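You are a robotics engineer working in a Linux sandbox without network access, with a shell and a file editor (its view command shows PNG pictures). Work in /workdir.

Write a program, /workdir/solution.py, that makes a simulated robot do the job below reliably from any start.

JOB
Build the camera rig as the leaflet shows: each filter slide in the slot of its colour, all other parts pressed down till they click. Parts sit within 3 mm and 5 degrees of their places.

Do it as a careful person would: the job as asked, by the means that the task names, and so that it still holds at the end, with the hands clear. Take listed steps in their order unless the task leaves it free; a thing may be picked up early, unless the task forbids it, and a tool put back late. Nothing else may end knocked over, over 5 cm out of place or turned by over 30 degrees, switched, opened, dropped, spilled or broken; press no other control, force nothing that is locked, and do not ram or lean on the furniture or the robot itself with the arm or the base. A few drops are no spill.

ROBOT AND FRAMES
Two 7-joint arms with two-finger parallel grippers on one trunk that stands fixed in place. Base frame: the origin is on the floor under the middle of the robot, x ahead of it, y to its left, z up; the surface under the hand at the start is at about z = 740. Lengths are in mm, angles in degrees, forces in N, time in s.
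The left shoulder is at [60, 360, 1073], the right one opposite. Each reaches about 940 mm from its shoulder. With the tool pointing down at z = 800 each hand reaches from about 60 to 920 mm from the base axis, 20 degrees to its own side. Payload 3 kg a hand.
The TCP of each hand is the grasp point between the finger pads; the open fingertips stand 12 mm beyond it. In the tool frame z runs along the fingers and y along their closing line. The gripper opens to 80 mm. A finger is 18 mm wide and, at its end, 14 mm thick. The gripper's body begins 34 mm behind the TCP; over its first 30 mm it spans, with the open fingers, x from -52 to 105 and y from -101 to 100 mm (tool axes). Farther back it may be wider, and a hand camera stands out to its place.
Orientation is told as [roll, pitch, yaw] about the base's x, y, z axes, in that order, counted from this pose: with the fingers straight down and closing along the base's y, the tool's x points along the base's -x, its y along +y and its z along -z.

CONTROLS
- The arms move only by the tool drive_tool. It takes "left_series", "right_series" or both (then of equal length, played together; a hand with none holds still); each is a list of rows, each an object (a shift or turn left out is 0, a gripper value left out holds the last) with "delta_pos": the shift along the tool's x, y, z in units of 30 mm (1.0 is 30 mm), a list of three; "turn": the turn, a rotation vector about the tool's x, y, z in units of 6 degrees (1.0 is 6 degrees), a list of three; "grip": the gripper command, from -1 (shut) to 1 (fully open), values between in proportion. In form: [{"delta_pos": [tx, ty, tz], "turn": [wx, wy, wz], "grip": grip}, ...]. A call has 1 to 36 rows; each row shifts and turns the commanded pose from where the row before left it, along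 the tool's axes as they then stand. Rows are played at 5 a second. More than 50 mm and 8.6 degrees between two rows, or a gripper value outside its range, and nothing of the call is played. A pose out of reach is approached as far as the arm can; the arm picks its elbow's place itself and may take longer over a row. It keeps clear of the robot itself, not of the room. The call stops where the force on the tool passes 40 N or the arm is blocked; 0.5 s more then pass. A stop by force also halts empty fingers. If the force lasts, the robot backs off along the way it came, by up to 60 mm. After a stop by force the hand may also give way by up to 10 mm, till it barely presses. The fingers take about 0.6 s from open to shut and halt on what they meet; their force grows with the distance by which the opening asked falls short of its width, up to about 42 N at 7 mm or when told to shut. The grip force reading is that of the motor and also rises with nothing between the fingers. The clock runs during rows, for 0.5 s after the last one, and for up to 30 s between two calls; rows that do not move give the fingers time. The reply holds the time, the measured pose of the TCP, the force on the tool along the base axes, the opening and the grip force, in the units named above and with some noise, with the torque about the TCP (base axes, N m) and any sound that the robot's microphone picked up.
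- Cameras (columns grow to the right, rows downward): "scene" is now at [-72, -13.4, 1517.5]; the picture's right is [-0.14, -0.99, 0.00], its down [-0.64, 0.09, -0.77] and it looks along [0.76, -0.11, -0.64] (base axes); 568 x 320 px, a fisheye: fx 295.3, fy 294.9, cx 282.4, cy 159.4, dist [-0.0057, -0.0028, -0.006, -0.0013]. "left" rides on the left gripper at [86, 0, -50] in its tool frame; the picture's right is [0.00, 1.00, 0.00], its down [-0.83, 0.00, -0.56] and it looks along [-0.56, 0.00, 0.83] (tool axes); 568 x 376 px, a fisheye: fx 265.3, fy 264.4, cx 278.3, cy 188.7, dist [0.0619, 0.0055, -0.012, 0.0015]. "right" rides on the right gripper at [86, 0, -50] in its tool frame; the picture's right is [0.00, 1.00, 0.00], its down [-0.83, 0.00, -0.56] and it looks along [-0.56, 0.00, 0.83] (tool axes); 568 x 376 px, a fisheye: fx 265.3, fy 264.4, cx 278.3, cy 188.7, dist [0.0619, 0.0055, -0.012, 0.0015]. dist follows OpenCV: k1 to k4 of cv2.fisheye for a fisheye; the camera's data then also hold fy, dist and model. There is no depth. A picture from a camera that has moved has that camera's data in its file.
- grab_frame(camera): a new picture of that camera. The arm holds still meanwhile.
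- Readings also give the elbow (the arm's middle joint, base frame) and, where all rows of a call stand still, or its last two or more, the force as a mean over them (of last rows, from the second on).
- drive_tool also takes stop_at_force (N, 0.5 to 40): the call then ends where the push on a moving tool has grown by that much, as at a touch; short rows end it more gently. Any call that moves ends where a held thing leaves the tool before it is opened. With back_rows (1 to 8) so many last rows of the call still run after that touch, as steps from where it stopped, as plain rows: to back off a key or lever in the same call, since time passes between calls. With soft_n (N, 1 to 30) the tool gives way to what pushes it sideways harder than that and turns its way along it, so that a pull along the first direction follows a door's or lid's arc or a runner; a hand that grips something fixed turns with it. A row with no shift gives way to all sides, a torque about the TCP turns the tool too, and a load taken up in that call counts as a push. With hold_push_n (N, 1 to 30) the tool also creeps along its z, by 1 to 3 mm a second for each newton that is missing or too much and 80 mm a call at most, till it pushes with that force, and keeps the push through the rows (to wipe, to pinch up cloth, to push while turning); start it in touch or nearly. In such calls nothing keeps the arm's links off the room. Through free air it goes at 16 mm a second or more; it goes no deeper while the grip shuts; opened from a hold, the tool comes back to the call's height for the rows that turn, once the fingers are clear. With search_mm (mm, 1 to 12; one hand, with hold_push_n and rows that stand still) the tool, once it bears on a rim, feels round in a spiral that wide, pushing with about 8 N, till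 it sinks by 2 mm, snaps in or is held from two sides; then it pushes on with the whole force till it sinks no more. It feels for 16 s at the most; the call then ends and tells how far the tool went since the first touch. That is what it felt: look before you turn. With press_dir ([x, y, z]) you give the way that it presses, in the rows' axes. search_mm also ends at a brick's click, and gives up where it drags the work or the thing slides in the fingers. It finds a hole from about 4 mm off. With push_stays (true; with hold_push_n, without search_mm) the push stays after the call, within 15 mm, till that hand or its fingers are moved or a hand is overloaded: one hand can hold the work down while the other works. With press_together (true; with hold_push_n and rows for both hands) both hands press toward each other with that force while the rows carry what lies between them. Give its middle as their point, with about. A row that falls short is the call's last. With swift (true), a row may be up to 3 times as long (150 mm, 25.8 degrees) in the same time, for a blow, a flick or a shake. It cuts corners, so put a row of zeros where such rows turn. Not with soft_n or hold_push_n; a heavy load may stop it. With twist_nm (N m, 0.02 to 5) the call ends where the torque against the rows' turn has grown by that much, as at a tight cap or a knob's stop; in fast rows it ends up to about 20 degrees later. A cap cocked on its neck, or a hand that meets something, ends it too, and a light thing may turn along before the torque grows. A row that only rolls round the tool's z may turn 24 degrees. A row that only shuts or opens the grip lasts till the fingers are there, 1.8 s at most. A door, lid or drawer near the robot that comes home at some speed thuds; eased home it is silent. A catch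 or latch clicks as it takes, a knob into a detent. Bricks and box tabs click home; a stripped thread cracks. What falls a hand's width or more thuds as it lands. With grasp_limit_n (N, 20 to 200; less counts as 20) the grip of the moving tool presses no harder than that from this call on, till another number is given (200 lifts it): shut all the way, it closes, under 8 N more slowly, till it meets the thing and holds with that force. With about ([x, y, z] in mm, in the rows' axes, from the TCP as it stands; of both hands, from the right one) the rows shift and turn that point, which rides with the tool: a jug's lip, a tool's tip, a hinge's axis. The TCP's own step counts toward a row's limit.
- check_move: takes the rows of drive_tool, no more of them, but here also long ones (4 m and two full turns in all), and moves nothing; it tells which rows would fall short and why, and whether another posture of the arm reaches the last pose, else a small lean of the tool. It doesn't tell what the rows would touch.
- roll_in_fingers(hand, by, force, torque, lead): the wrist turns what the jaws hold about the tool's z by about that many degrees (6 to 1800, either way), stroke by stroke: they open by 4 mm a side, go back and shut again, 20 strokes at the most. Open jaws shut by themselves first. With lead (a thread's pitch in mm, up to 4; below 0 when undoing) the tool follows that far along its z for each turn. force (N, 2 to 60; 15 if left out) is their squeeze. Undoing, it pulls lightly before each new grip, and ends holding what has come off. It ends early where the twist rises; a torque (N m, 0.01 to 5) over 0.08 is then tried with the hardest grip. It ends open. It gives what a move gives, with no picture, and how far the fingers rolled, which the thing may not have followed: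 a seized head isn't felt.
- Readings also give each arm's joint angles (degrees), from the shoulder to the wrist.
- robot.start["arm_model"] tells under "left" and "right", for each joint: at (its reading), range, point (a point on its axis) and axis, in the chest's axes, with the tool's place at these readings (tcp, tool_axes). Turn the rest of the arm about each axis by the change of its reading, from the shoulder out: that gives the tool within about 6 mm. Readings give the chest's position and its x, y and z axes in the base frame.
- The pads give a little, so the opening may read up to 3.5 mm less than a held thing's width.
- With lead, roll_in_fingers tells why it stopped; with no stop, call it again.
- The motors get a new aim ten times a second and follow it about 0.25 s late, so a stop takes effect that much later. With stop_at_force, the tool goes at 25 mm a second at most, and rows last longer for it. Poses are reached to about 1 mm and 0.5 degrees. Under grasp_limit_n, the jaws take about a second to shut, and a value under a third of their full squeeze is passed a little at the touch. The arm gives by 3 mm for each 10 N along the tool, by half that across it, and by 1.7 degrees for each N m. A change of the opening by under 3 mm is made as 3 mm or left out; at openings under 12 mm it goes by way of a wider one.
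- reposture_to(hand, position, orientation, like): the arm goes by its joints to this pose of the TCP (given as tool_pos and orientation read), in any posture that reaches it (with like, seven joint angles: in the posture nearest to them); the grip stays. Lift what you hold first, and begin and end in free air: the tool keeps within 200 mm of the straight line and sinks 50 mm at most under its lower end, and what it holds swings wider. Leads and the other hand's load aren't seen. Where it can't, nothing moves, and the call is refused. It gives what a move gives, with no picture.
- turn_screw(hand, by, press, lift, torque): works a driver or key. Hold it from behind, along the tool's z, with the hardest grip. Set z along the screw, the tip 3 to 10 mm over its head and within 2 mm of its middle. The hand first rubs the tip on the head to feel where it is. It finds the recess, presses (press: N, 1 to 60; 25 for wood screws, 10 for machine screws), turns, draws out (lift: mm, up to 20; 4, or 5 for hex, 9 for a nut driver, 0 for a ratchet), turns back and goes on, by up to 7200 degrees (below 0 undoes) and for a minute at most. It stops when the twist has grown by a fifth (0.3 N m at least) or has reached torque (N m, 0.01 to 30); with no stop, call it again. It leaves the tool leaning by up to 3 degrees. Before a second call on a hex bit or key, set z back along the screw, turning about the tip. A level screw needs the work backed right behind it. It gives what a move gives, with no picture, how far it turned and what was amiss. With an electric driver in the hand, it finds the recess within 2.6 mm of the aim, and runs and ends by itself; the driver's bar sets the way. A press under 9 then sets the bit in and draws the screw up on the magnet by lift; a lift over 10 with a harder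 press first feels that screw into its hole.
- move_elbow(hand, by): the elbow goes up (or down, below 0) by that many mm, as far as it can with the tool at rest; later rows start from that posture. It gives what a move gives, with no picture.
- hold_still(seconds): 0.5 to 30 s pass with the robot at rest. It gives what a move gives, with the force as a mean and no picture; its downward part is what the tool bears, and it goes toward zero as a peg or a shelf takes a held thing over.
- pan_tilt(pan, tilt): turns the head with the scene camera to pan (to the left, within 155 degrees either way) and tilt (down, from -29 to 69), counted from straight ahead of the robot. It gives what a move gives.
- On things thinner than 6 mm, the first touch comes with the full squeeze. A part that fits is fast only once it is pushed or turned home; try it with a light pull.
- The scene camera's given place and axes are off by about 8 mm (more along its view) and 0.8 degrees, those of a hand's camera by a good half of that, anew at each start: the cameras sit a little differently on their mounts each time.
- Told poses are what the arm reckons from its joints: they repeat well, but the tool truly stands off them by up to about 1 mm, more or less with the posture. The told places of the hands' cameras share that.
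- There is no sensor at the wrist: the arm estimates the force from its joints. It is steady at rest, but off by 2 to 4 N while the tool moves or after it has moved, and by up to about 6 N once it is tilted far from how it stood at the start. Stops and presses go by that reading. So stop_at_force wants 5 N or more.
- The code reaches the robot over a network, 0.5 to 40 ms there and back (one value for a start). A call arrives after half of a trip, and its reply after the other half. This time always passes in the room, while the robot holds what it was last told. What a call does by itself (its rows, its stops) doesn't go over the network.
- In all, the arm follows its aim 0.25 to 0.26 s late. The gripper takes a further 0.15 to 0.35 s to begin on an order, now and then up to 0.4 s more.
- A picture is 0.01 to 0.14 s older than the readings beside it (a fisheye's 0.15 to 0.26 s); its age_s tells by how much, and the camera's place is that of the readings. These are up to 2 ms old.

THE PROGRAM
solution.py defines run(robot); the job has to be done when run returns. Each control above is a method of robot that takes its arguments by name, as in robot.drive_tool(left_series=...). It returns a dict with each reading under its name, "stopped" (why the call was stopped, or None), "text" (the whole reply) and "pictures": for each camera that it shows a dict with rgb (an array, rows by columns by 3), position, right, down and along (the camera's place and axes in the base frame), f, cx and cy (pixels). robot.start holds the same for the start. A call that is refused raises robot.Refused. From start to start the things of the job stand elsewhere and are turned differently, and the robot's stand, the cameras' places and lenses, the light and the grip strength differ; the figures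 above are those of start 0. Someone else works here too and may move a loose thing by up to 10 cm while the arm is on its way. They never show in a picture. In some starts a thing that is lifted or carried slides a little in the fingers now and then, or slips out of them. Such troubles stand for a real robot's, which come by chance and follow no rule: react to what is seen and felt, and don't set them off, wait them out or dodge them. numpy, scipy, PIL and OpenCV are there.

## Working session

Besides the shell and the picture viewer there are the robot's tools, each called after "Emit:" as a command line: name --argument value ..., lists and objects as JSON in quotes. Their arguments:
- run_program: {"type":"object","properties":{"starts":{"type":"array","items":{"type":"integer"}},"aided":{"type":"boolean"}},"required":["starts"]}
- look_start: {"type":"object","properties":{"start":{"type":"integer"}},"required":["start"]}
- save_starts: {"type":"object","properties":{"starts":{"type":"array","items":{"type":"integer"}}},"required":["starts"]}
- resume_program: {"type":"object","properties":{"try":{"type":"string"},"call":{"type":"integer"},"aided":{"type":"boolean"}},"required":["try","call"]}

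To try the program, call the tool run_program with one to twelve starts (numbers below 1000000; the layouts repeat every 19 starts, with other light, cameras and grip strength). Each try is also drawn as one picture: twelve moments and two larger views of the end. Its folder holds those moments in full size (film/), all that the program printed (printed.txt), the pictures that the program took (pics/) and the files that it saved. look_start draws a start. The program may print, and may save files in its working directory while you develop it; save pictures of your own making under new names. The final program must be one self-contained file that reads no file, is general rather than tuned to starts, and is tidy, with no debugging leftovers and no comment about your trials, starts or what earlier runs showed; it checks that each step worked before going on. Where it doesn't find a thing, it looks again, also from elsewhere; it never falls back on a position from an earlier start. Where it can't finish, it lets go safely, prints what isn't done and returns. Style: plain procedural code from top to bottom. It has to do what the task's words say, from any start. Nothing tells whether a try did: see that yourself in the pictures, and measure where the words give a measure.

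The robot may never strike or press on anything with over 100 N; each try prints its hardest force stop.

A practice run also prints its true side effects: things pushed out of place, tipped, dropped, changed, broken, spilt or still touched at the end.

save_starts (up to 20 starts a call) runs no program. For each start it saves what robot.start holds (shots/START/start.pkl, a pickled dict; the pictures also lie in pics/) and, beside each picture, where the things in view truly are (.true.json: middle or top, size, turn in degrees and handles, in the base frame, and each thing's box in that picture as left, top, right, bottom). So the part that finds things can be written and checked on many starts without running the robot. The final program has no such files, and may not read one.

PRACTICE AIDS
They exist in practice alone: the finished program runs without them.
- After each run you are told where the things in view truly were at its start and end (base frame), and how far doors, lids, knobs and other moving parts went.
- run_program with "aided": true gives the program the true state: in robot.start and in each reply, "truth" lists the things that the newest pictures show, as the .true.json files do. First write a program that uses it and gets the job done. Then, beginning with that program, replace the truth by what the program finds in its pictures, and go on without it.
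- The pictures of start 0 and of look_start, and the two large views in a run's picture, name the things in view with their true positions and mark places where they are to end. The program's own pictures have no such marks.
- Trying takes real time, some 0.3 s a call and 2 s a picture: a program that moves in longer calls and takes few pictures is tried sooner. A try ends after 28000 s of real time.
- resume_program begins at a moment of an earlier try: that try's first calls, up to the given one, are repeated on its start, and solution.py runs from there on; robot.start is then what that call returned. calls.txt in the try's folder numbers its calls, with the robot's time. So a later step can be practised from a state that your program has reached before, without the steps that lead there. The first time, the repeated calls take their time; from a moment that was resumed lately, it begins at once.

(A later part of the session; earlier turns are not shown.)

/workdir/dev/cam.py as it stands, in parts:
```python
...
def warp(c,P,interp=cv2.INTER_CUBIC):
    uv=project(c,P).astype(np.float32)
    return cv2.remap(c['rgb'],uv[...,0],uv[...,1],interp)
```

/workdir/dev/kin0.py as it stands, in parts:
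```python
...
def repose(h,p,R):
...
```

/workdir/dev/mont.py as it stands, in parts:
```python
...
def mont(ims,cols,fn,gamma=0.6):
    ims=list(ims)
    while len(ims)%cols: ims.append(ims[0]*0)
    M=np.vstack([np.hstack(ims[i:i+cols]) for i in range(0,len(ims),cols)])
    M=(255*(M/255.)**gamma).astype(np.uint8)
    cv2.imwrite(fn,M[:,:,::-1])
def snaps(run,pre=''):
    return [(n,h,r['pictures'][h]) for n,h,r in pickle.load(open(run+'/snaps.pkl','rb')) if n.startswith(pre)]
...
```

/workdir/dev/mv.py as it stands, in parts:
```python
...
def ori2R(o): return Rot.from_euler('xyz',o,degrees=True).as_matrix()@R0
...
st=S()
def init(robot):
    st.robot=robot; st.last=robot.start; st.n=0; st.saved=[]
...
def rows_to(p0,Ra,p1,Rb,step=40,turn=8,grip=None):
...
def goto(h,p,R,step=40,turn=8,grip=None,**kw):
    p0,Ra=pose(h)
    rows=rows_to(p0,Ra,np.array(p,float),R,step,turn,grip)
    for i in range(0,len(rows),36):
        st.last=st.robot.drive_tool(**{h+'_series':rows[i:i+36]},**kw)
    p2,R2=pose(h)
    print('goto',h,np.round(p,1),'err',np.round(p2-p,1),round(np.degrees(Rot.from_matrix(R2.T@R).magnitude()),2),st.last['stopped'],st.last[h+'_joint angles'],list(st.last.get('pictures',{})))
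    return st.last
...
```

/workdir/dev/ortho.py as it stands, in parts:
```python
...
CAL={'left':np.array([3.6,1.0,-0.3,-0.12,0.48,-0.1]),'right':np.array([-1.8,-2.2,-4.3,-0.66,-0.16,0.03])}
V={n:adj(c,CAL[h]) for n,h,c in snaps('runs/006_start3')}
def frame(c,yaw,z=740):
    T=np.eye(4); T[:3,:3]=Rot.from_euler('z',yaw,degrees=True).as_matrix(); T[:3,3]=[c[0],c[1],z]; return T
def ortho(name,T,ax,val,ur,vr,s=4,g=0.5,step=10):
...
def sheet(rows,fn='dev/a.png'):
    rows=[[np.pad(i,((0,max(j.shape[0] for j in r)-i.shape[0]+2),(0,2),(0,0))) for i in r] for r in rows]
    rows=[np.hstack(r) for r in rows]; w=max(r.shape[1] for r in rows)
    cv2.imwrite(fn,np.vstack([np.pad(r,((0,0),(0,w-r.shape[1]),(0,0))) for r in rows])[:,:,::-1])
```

View /workdir/start0/pics/000_scene.png

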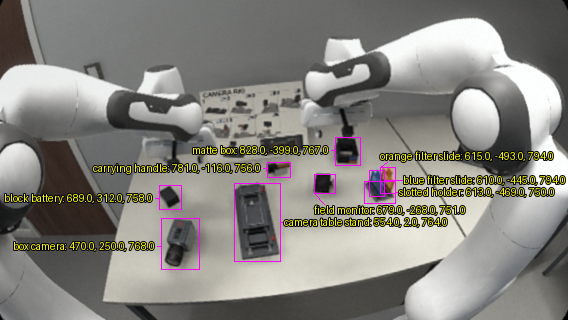

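View /workdir/dev/fit_matte.png

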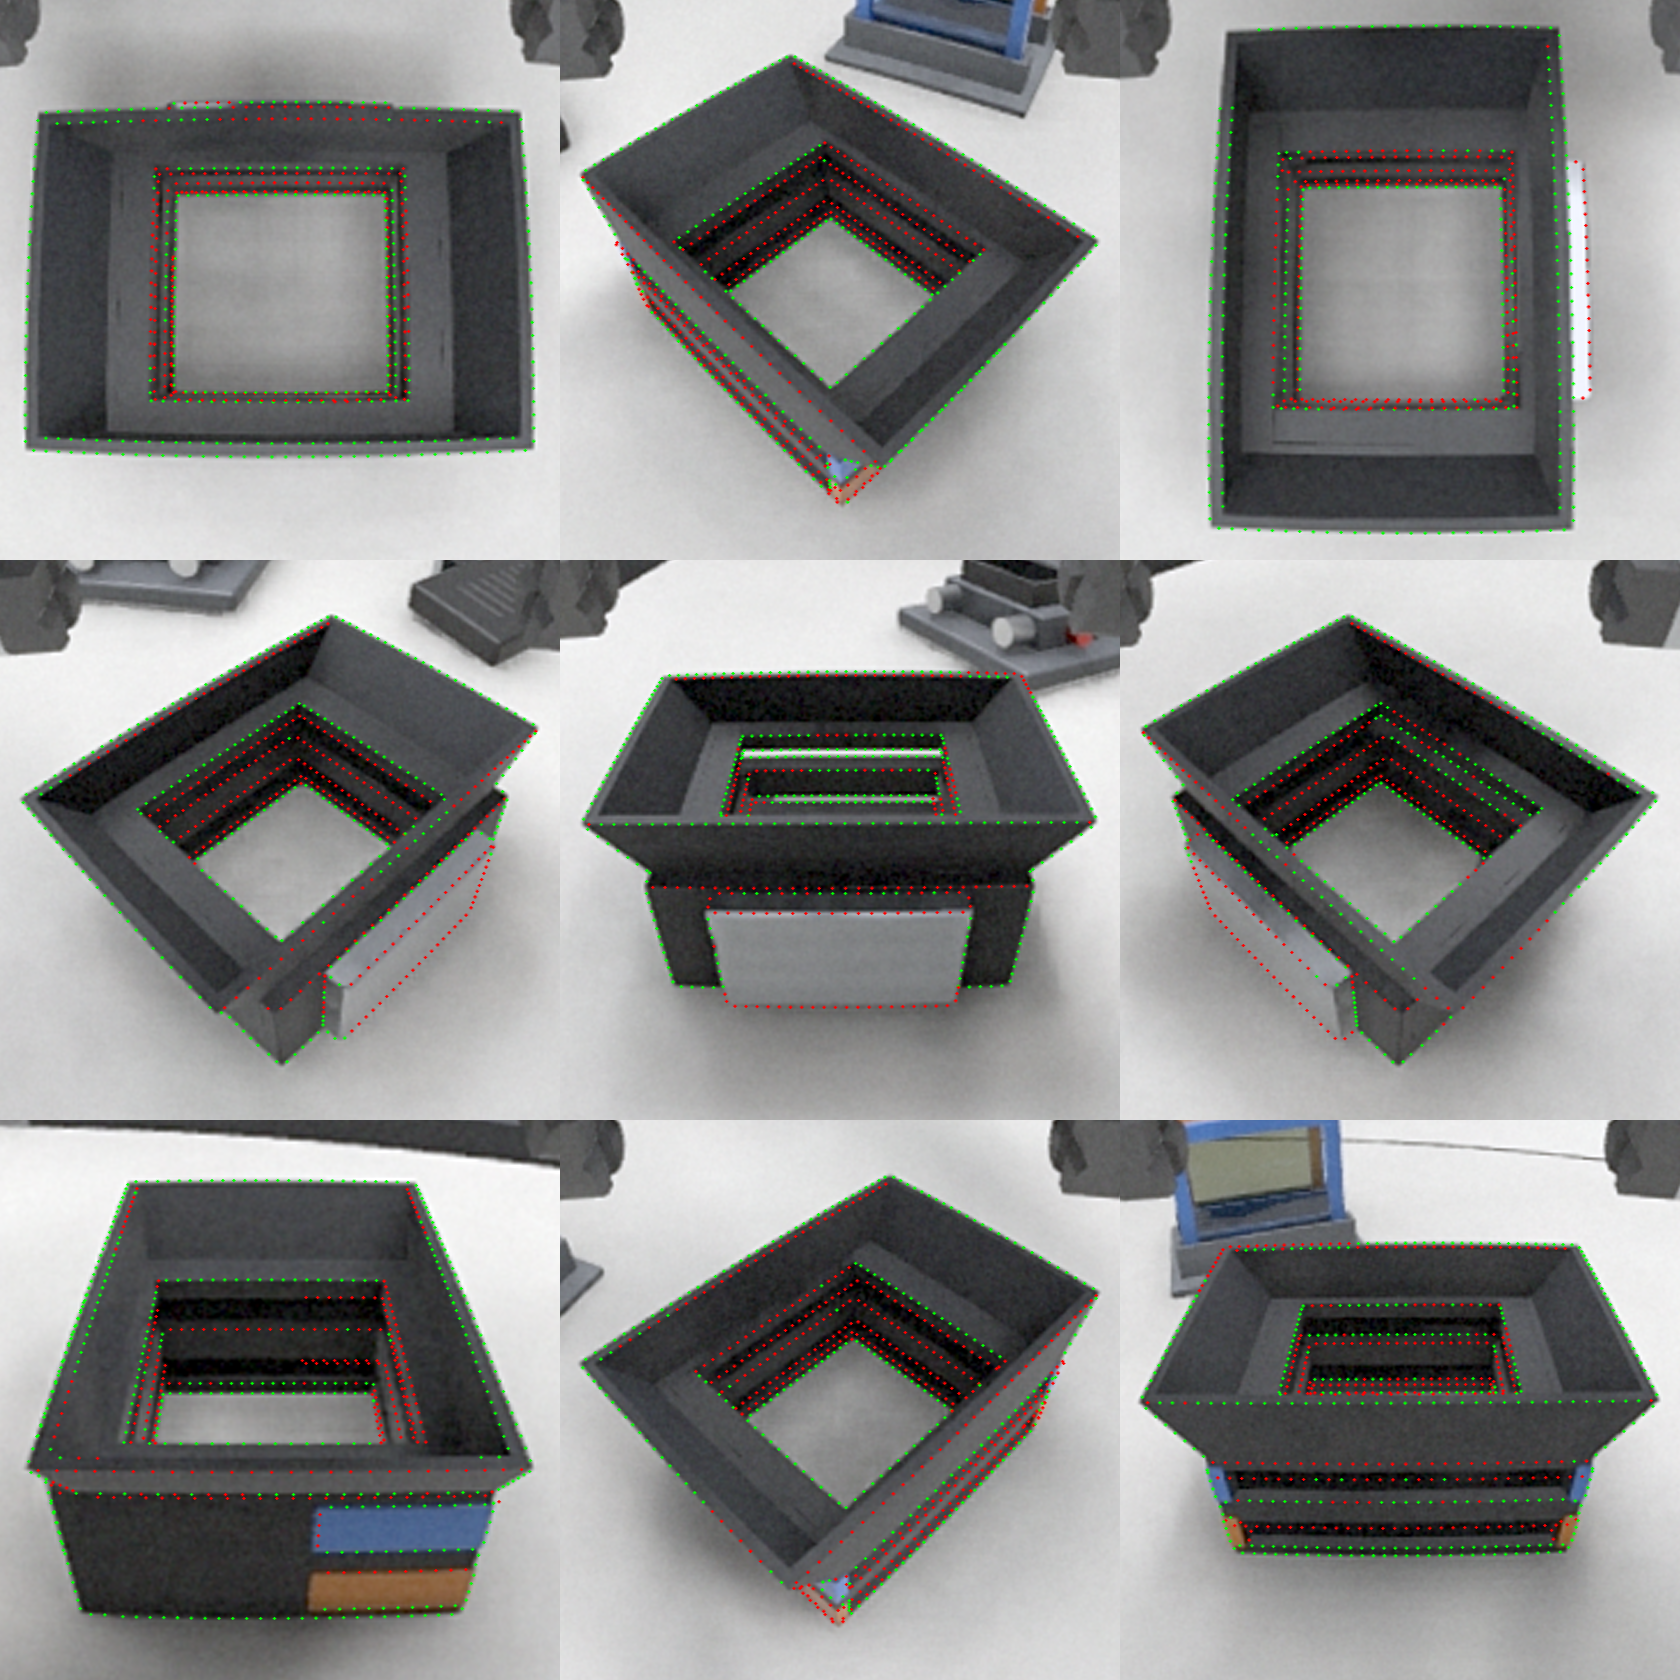

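```bash
cd /workdir && cat > dev/exp1.py <<'EOF'
def Rz_y(z,y):
    z=np.array(z,float);y=np.array(y,float);z/=np.linalg.norm(z);y/=np.linalg.norm(y)
    return np.array([np.cross(y,z),y,z]).T
def probe(name,pl,Rl,pr,Rr,d,n=36,step=3,real=True):
    print('=====',name)
    repose('right',np.array(pr)+[0,-120,0],Rr); repose('left',pl,Rl); goto('right',pr,Rr)
    d=np.array(d,float); rows=rows_to(np.array(pr,float),Rr,np.array(pr)+d*n*step,Rr,step+1e-6)
    r=st.robot.check_move(right_series=rows); print(r['text']); print([k for k in r])
    if real:
        st.last=st.robot.drive_tool(right_series=rows,stop_at_force=8); print(st.last['text'])
        st.robot.grab_frame(camera='scene')
        goto('right',pr,Rr); goto('right',np.array(pr)+[0,-120,0],Rr)
def run(robot):
    init(robot)
    np.set_printoptions(precision=2,suppress=True,linewidth=200)
    st.last=robot.pan_tilt(pan=0,tilt=45)
    goto('right',[500,-350,1050],ori2R([0,0,0]))
    probe('facing crossed',[550,0,1000],Rz_y([0,-1,0],[1,0,0]),[550,-60,1000],Rz_y([0,1,0],[0,0,1]),[0,1,0])
    probe('facing same',[550,0,1000],Rz_y([0,-1,0],[1,0,0]),[550,-90,1000],Rz_y([0,1,0],[-1,0,0]),[0,1,0],step=2)
    probe('side by side',[550,0,1000],Rz_y([0,-0.7,-0.7],[1,0,0]),[550,-90,1000],Rz_y([0,0.7,-0.7],[-1,0,0]),[0,1,0],step=2)
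EOF
cat dev/mv.py dev/kin0.py dev/exp1.py > solution.py
```

```text
(no output)
```

Emit:
run_program --starts '[3]'

```text
start 3: the program ran to its end; ended at 51 s after 26 calls; force stops 0; side effects: none; picture: runs/007_start3/film.png
truly, at the start (base frame, mm): camera table stand middle [606.0, 27.0, 764.0], turned 42.0 degrees; orange filter slide middle [592.0, -422.0, 794.0], turned -59.0 degrees; blue filter slide middle [568.0, -381.0, 794.0], turned -59.0 degrees; box camera middle [523.0, 316.0, 768.0], turned 54.0 degrees; block battery middle [687.0, 386.0, 758.0], turned 48.0 degrees; matte box middle [475.0, -269.0, 767.0], turned -78.0 degrees; carrying handle middle [675.0, 233.0, 756.0], turned -154.0 degrees; field monitor middle [651.0, -179.0, 751.0], turned 5.0 degrees; slotted holder middle [580.0, -402.0, 750.0], turned -59.0 degrees; leaflet middle [917.0, -25.0, 873.0], turned -91.0 degrees
truly, at the end (base frame, mm): camera table stand middle [606.0, 27.0, 764.0], turned 42.0 degrees; orange filter slide middle [592.0, -422.0, 794.0], turned -59.0 degrees; blue filter slide middle [568.0, -381.0, 794.0], turned -59.0 degrees; box camera middle [523.0, 316.0, 768.0], turned 54.0 degrees; block battery middle [687.0, 386.0, 758.0], turned 48.0 degrees; matte box middle [475.0, -269.0, 767.0], turned -78.0 degrees; carrying handle middle [675.0, 233.0, 756.0], turned -154.0 degrees; field monitor middle [651.0, -179.0, 751.0], turned 5.0 degrees; slotted holder middle [580.0, -402.0, 750.0], turned -59.0 degrees; leaflet middle [917.0, -25.0, 873.0], turned -91.0 degrees
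 1000.1]
right_orientation: [-73.0, -89.8, 162.8]
right_contact_force: [-0.7, 0.0, -1.4]
right_torque: [0.09, -0.07, -0.36]
right_grip_width: 80.0
right_grasp_force: 0.0
right_joint angles: [-33.9, 30.2, 54.5, 126.8, 91.0, 60.8, -149.6]
right_elbow: [264.1, -416.0, 1322.0]
right joints allow a turn about the tool's z of: [260.0, -50.0]
chest position: [-0.0, 0.1, 1072.7]
chest axes: [[1.0, 0.0, 0.0], [0.0, 1.0, 0.0], [0.0, 0.0, 1.0]]
head pan, tilt: [0.0, 45.0]
stopped in row 36 (right hand): the force on the tool changed by as much as was asked (hand on the other arm); the commanded pose now lies on the row's line, as far along as the tool got
goto right [ 550  -90 1000] err [-0.7  0.1  0.5] 0.3 None [-41.2, 26.0, 52.3, 130.5, 85.9, 68.8, -147.6] []
goto right [ 550 -210 1000] err [ 0.7 -0.9 -0.5] 0.22 None [-50.7, 23.2, 45.5, 131.1, 74.9, 80.6, -145.7] []
===== side by side
repose right [ 550 -210 1000] err [ 0.1  0.5 -0.1] 0.14 dq [ 3.7 -0.7 -3.8 -0.   0.9  0.5 -0.5] max 37 dt 1.7 None
repose left [ 550    0 1000] err [0.4 0.6 0.2] 0.14 dq [-1.   0.1  1.  -0.  -0.5  0.   0.2] max 40 dt 1.6 None
goto right [ 550  -90 1000] err [-0.2 -0.2 -0.5] 0.37 None [-52.8, 13.8, 75.6, 131.9, 49.5, 38.1, -107.6] []
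every row is in reach
['stopped', 'text', 'every row is in reach', 'pictures']
clock: 48.3
left_tool_pos: [550.9, 3.2, 1000.4]
left_orientation: [0.1, -44.8, -90.2]
left_contact_force: [-2.0, -0.8, -2.0]
left_torque: [0.04, -0.22, 0.07]
left_grip_width: 80.0
left_grasp_force: 0.0
left_joint angles: [16.6, 9.6, 13.6, 124.0, 63.5, 40.6, -109.0]
left_elbow: [181.2, 303.9, 1371.0]
right_tool_pos: [550.0, -25.9, 999.9]
right_orientation: [0.0, -44.7, 90.0]
right_contact_force: [0.4, -0.2, -2.3]
right_torque: [-0.05, 0.18, -0.01]
right_grip_width: 80.0
right_grasp_force: 0.1
right_joint angles: [-39.0, 19.6, 70.0, 128.3, 44.5, 30.5, -100.0]
right_elbow: [211.9, -382.8, 1360.9]
right joints allow a turn about the tool's z of: [220.0, -180.0]
chest position: [-0.0, 0.1, 1072.7]
chest axes: [[1.0, 0.0, 0.0], [0.0, 1.0, 0.0], [0.0, 0.0, 1.0]]
head pan, tilt: [0.0, 45.0]
stopped in row 36 (right hand): the force on the tool changed by as much as was asked (hand on the other arm); the commanded pose now lies on the row's line, as far along as the tool got
goto right [ 550  -90 1000] err [-0.2  0.5 -0.6] 0.21 None [-52.9, 14.1, 75.7, 131.9, 49.9, 37.9, -108.3] []
goto right [ 550 -210 1000] err [ 0.2 -1.   0. ] 0.3 None [-73.0, 1.8, 78.2, 134.0, 55.0, 56.3, -121.0] []
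```

```bash
cd /workdir && grep -E "=====|tool_pos|stopped|reach|refus|short|itself" runs/007_start3/printed.txt | cut -c1-250; ls runs/007_start3/pics
```

```text
===== facing crossed
every row is in reach
['stopped', 'text', 'every row is in reach', 'pictures']
left_tool_pos: [551.5, 3.5, 999.8]
right_tool_pos: [549.7, 36.8, 999.3]
stopped in row 35 (right hand): the force on the tool changed by as much as was asked (hand on the other arm); the commanded pose now lies on the row's line, as far along as the tool got
===== facing same
every row is in reach
['stopped', 'text', 'every row is in reach', 'pictures']
left_tool_pos: [550.2, 3.1, 999.8]
right_tool_pos: [551.1, -21.7, 1000.1]
stopped in row 36 (right hand): the force on the tool changed by as much as was asked (hand on the other arm); the commanded pose now lies on the row's line, as far along as the tool got
===== side by side
every row is in reach
['stopped', 'text', 'every row is in reach', 'pictures']
left_tool_pos: [550.9, 3.2, 1000.4]
right_tool_pos: [550.0, -25.9, 999.9]
stopped in row 36 (right hand): the force on the tool changed by as much as was asked (hand on the other arm); the commanded pose now lies on the row's line, as far along as the tool got
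000_left.json
000_left.png
000_right.json
000_right.png
000_scene.json
000_scene.png
011_scene.json
011_scene.png
021_scene.json
021_scene.png
031_scene.json
031_scene.png
```

View /workdir/runs/007_start3/film.png

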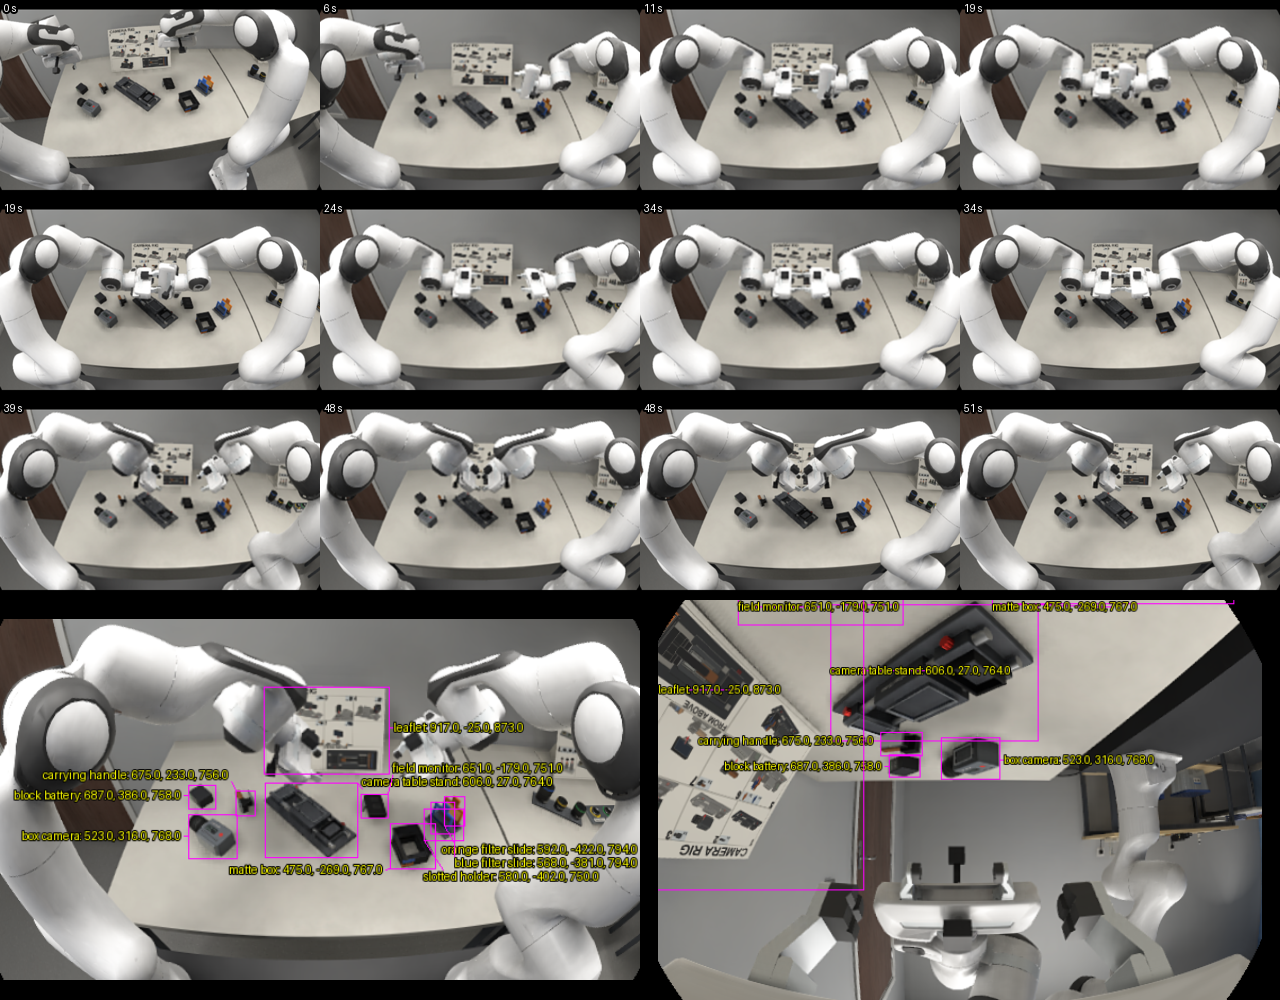

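```bash
cd /workdir && cat dev/mont.py dev/ortho.py && python3 -c "
import sys; sys.path.insert(0,'dev')
from mont import *
import numpy as np
for r in ('003','004','005'):
    print(r,[n for n,h,c in snaps('runs/%s_start3'%r)])
for n,h,c in snaps('runs/006_start3')[::4]:
    g=c['rgb'].min(2); print(n,h,np.percentile(g,[5,30,50,70,80,92,99]),c['rgb'].mean().round())
"
```

```text
import sys,pickle,cv2,numpy as np
def mont(ims,cols,fn,gamma=0.6):
    ims=list(ims)
    while len(ims)%cols: ims.append(ims[0]*0)
    M=np.vstack([np.hstack(ims[i:i+cols]) for i in range(0,len(ims),cols)])
    M=(255*(M/255.)**gamma).astype(np.uint8)
    cv2.imwrite(fn,M[:,:,::-1])
def snaps(run,pre=''):
    return [(n,h,r['pictures'][h]) for n,h,r in pickle.load(open(run+'/snaps.pkl','rb')) if n.startswith(pre)]
if __name__=='__main__':
    S=snaps(sys.argv[1],sys.argv[2]); print([n for n,_,_ in S])
    mont([c['rgb'][::-1,::-1] for _,_,c in S],3,sys.argv[3],float(sys.argv[4]) if len(sys.argv)>4 else 0.6)
import sys; sys.path.insert(0,'dev')
from mont import *; from cam import *; from sift_ba import adj
from scipy.spatial.transform import Rotation as Rot
CAL={'left':np.array([3.6,1.0,-0.3,-0.12,0.48,-0.1]),'right':np.array([-1.8,-2.2,-4.3,-0.66,-0.16,0.03])}
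V={n:adj(c,CAL[h]) for n,h,c in snaps('runs/006_start3')}
def frame(c,yaw,z=740):
    T=np.eye(4); T[:3,:3]=Rot.from_euler('z',yaw,degrees=True).as_matrix(); T[:3,3]=[c[0],c[1],z]; return T
def ortho(name,T,ax,val,ur,vr,s=4,g=0.5,step=10):
    u=np.arange(ur[0],ur[1],1/s); v=np.arange(vr[1],vr[0],-1/s); U,W=np.meshgrid(u,v)
    P=np.insert(np.stack([U,W],-1),ax,val,axis=-1)@T[:3,:3].T+T[:3,3]
    im=(255*(warp(V[name],P)/255.)**g).astype(np.uint8); ov=im.copy()
    for a in range(int(np.ceil(ur[0]/step))*step,int(ur[1]),step):
        x=int(round((a-ur[0])*s)); cv2.line(ov,(x,0),(x,im.shape[0]),(0,255,255) if a else (255,0,0),1)
    for a in range(int(np.ceil(vr[0]/step))*step,int(vr[1]),step):
        y=int(round((vr[1]-a)*s)); cv2.line(ov,(0,y),(im.shape[1],y),(0,255,255) if a else (255,0,0),1)
    im=cv2.addWeighted(im,0.78,ov,0.22,0)
    for a in range(int(np.ceil(ur[0]/20))*20,int(ur[1]),20): cv2.putText(im,str(a),(int((a-ur[0])*s)-8,im.shape[0]-4),0,0.4,(255,0,0),1)
    for a in range(int(np.ceil(vr[0]/20))*20,int(vr[1]),20): cv2.putText(im,str(a),(0,int((vr[1]-a)*s)+4),0,0.4,(255,0,0),1)
    cv2.putText(im,'%s %s=%g'%(name,'xyz'[ax],val),(30,12),0,0.45,(255,0,0),1)
    return im
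def sheet(rows,fn='dev/a.png'):
    rows=[[np.pad(i,((0,max(j.shape[0] for j in r)-i.shape[0]+2),(0,2),(0,0))) for i in r] for r in rows]
    rows=[np.hstack(r) for r in rows]; w=max(r.shape[1] for r in rows)
    cv2.imwrite(fn,np.vstack([np.pad(r,((0,0),(0,w-r.shape[1]),(0,0))) for r in rows])[:,:,::-1])
003 ['leaf0', 'leaf1', 'leaf2', 'leaf3', 'leaf4', 'leaf5', 'leaf6', 'leaf7', 'leaf8']
004 ['leaf', 'leaf', 'leaf', 'leaf', 'leaf', 'leaf', 'box camera_0', 'box camera_60', 'box camera_115', 'box camera_-60', 'box camera_-120', 'box camera_-180', 'block battery_0', 'block battery_60', 'block battery_115', 'block battery_-60', 'block battery_-120', 'block battery_-180', 'carrying handle_0', 'carrying handle_60', 'carrying handle_115', 'carrying handle_-60', 'carrying handle_-120', 'carrying handle_-180', 'stand100_-138', 'stand100_-48', 'stand100_42', 'stand100_115', 'stand0_115', 'stand0_42', 'stand0_-48', 'stand0_-138', 'stand-100_-138', 'stand-100_-48', 'stand-100_42', 'stand-100_115', 'leaf', 'leaf', 'leaf', 'leaf', 'leaf', 'leaf', 'field monitor_0', 'field monitor_-60', 'field monitor_-115', 'field monitor_60', 'field monitor_120', 'field monitor_180', 'matte box_0', 'matte box_-60', 'matte box_-115', 'matte box_60', 'matte box_120', 'matte box_180', 'slotted holder_0', 'slotted holder_-60', 'slotted holder_-115', 'slotted holder_60', 'slotted holder_120', 'slotted holder_180']
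005 ['settle0', 'settle1', 'settle2', 'settle3', 'hand0_1_5', 'hand0_1_-25', 'own1', 'hand0_-1_5', 'hand0_-1_-25', 'own-1', 'hand45_1_5', 'hand45_1_-25', 'own1', 'hand90_1_5', 'hand90_1_-25', 'own1', 'hand90_-1_5', 'hand90_-1_-25', 'own-1', 'hand135_1_5', 'hand135_1_-25', 'own1', 'hand180_1_5', 'hand180_1_-25', 'own1', 'hand-45_1_5', 'hand-45_1_-25', 'own1', 'hand-90_1_5', 'hand-90_1_-25', 'own1']
box camera_54_84 left [ 17. 106. 132. 155. 161. 171. 195.] 126.0
box camera_234_38 left [ 20.  83. 117. 151. 164. 176. 190.] 117.0
box camera_54_38 left [ 40. 114. 139. 171. 179. 189. 197.] 140.0
block battery_138_84 left [ 25. 105. 134. 145. 148. 155. 169.] 121.0
block battery_318_38 left [ 21.  97. 120. 132. 138. 148. 167.] 111.0
carrying handle_-154_84 left [ 23.  77. 132. 164. 168. 173. 188.] 125.0
carrying handle_26_38 left [ 19.  72. 114. 136. 145. 160. 176.] 107.0
carrying handle_-154_38 left [ 16.  63.  92. 123. 140. 168. 193.] 100.0
standl-100_132_84 left [ 23.  83. 143. 177. 189. 198. 203.] 135.0
standl60_177_45 left [ 18.  62. 111. 142. 153. 171. 189.] 110.0
standl-60_357_45 left [ 25. 102. 139. 171. 178. 187. 193.] 133.0
standr-100_132_84 right [ 24.  94. 149. 175. 184. 190. 202.] 136.0
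standr60_177_45 right [ 21.  75. 128. 158. 171. 187. 207.] 123.0
standr0_42_80 right [ 38. 133. 173. 192. 199. 208. 219.] 157.0
field monitor_140_52 right [ 20. 106. 145. 168. 177. 187. 198.] 133.0
field monitor_320_52 right [ 20. 116. 152. 168. 177. 187. 201.] 138.0
matte box_-33_52 right [ 19. 114. 160. 181. 186. 196. 203.] 143.0
matte box_147_52 right [ 13.  73. 147. 181. 189. 197. 205.] 131.0
matte box_12_38 right [ 19. 118. 159. 195. 206. 216. 227.] 151.0
slotted holder_76_52 right [ 24. 120. 166. 181. 191. 201. 217.] 149.0
slotted holder_256_52 right [ 21. 113. 158. 174. 184. 199. 208.] 142.0
```

```bash
cd /workdir && python3 -c "
import sys; sys.path.insert(0,'dev')
from mont import *
S=snaps('runs/004_start3','leaf')
mont([c['rgb'] for _,_,c in S[:9]],3,'dev/a.png',0.8)
"
```

```text
(no output)
```

View /workdir/dev/a.png

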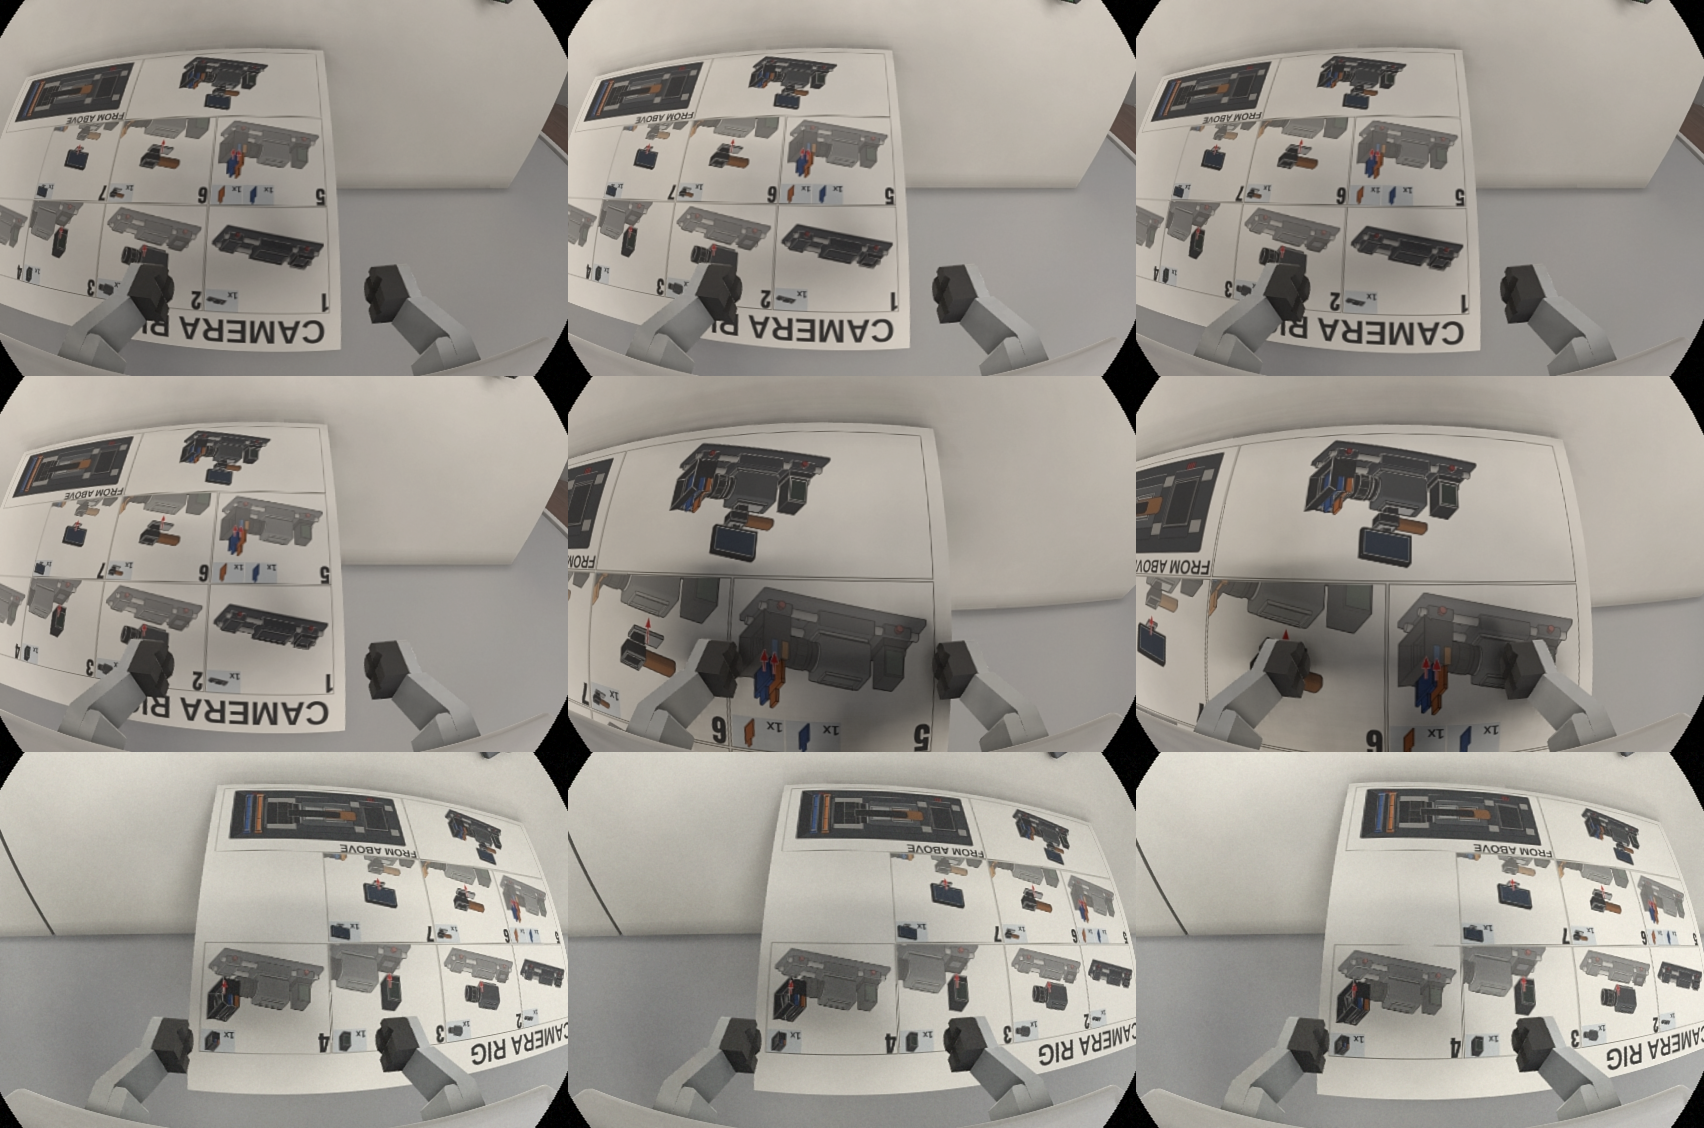

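```bash
cd /workdir && cat > dev/t1.py <<'EOF'
from ortho import *
import ortho as O
S=snaps('runs/004_start3','leaf')
for i,(n,h,c) in enumerate(S): O.V['L%d'%i]=adj(c,CAL[h])
T=frame([917,-25],-91)
B=np.eye(4); B[:3,:3]=Rot.from_euler('x',-36,degrees=True).as_matrix(); B[:3,3]=[0,-96,2]
sheet([[ortho('L2',T@B,1,0,(-230,230),(-20,345),2,0.9,20),ortho('L8',T@B,1,0,(-230,230),(-20,345),2,0.9,20)]])
EOF
cd /workdir && PYTHONPATH=dev python3 dev/t1.py
```

```text
Traceback (most recent call last):
  File "/workdir/dev/t1.py", line 1, in <module>
    from ortho import *
  File "/workdir/dev/ortho.py", line 2, in <module>
    from mont import *; from cam import *; from sift_ba import adj
    ^^^^^^^^^^^^^^^^^^
  File "/workdir/dev/mont.py", line 1, in <module>
    import sys,pickle,cv2,numpy as np
ModuleNotFoundError: No module named 'cv2'
```

View /workdir/dev/a.png

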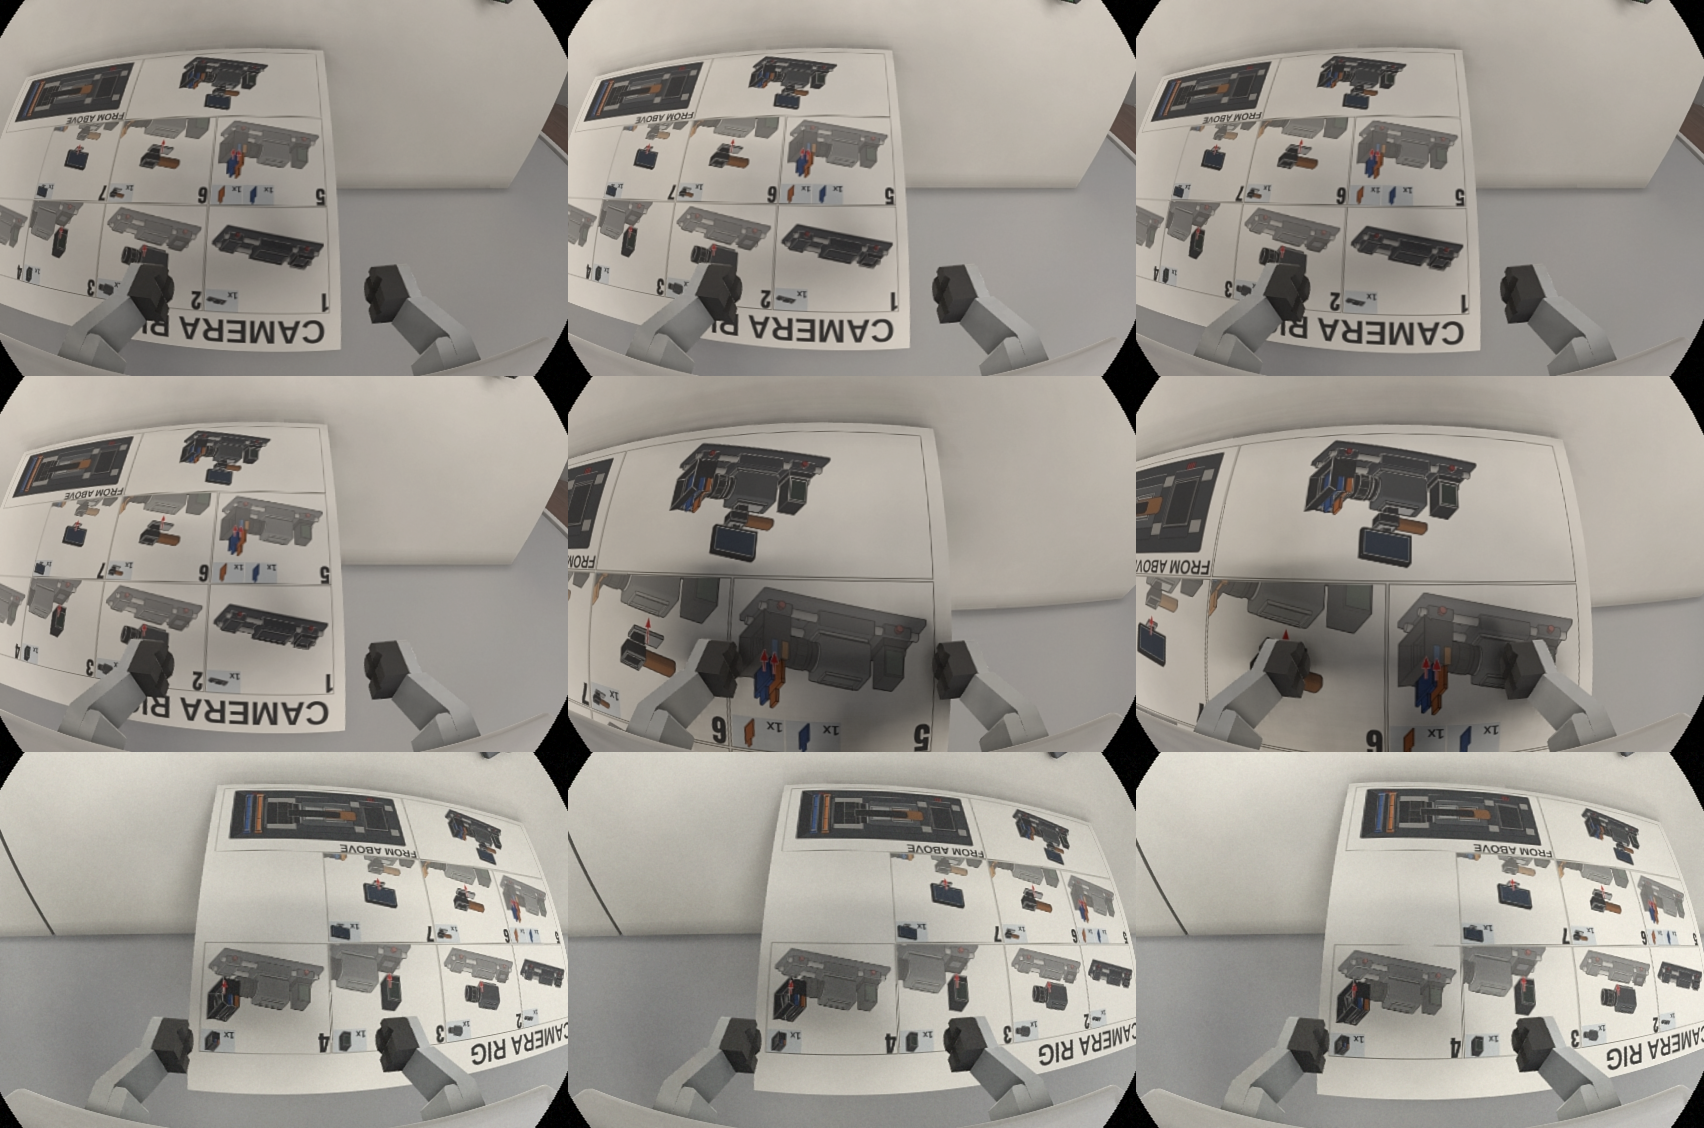

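```bash
cd /workdir && python3 dev/t1.py
```

```text
(no output)
```

View /workdir/dev/a.png

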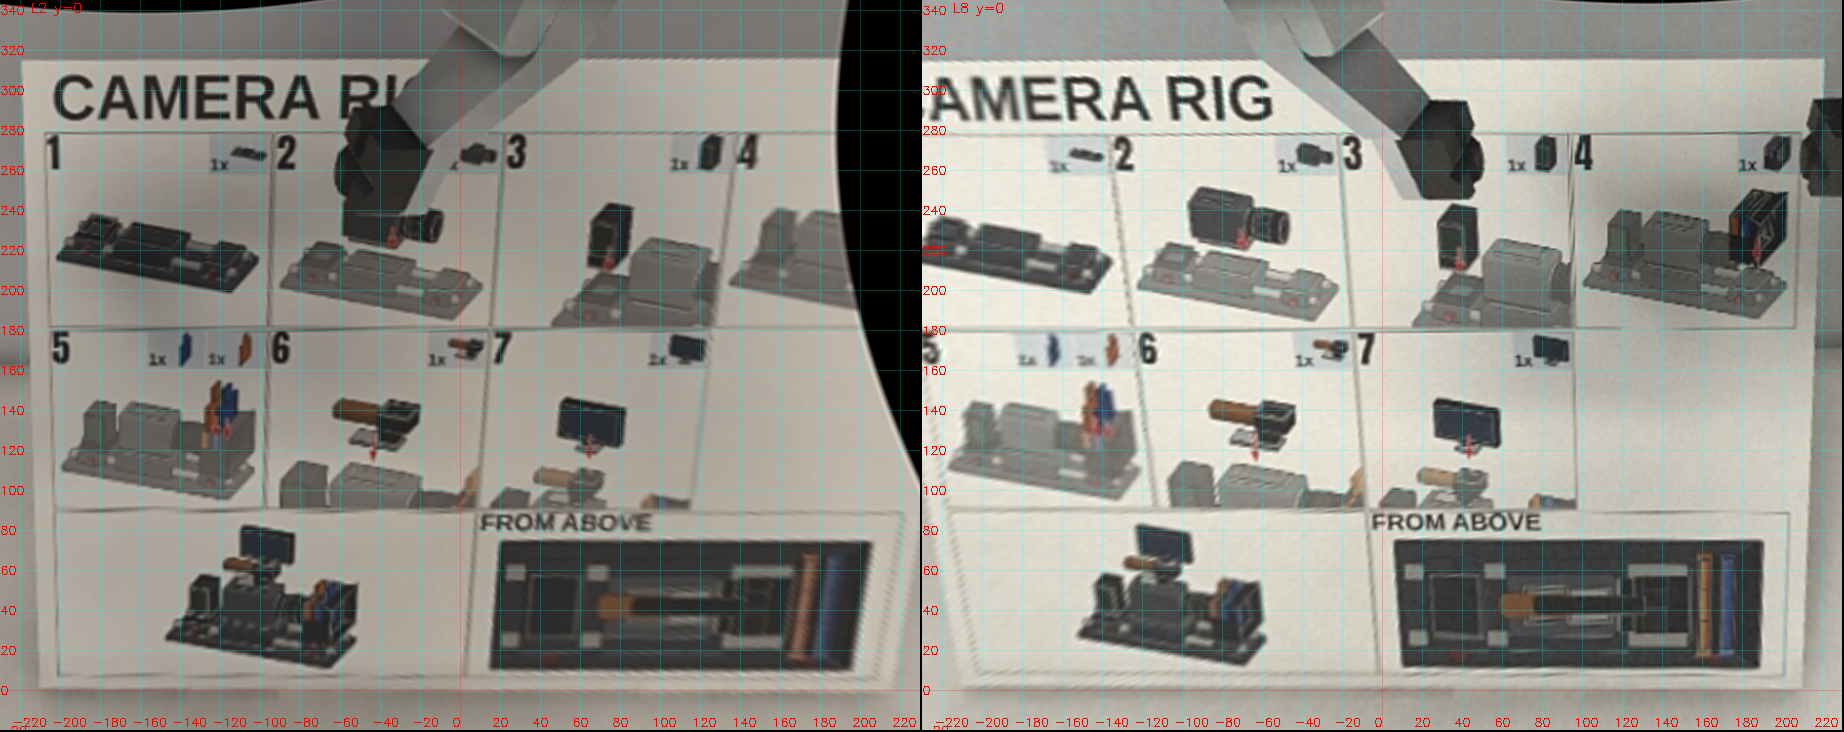

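```bash
cd /workdir && cat >> dev/t1.py <<'EOF'
best=[]
U,W=np.meshgrid(np.arange(-100,140,2.),np.arange(5,230,2.))
for a in np.arange(22,38,1.):
  for y0 in np.arange(-104,-88,1.):
    B=np.eye(4); B[:3,:3]=Rot.from_euler('x',-a,degrees=True).as_matrix(); B[:3,3]=[0,y0,0]; F=T@B
    P=np.stack([U,0*U,W],-1)@F[:3,:3].T+F[:3,3]
    x,y=[warp(O.V[k],P).mean(2).ravel() for k in ('L2','L8')]
    best.append((np.corrcoef(x,y)[0,1],a,y0))
print(sorted(best)[-4:])
_,a,y0=max(best); B[:3,:3]=Rot.from_euler('x',-a,degrees=True).as_matrix(); B[:3,3]=[0,y0,0]
sheet([[ortho('L2',T@B,1,0,(-230,230),(-20,345),2,0.9,20),ortho('L8',T@B,1,0,(-230,230),(-20,345),2,0.9,20)]])
EOF
python3 dev/t1.py
```

```text
[(np.float64(0.878930589136328), np.float64(29.0), np.float64(-96.0)), (np.float64(0.8879101256761809), np.float64(29.0), np.float64(-97.0)), (np.float64(0.8929675947575465), np.float64(30.0), np.float64(-99.0)), (np.float64(0.8999381990647447), np.float64(30.0), np.float64(-100.0))]
```

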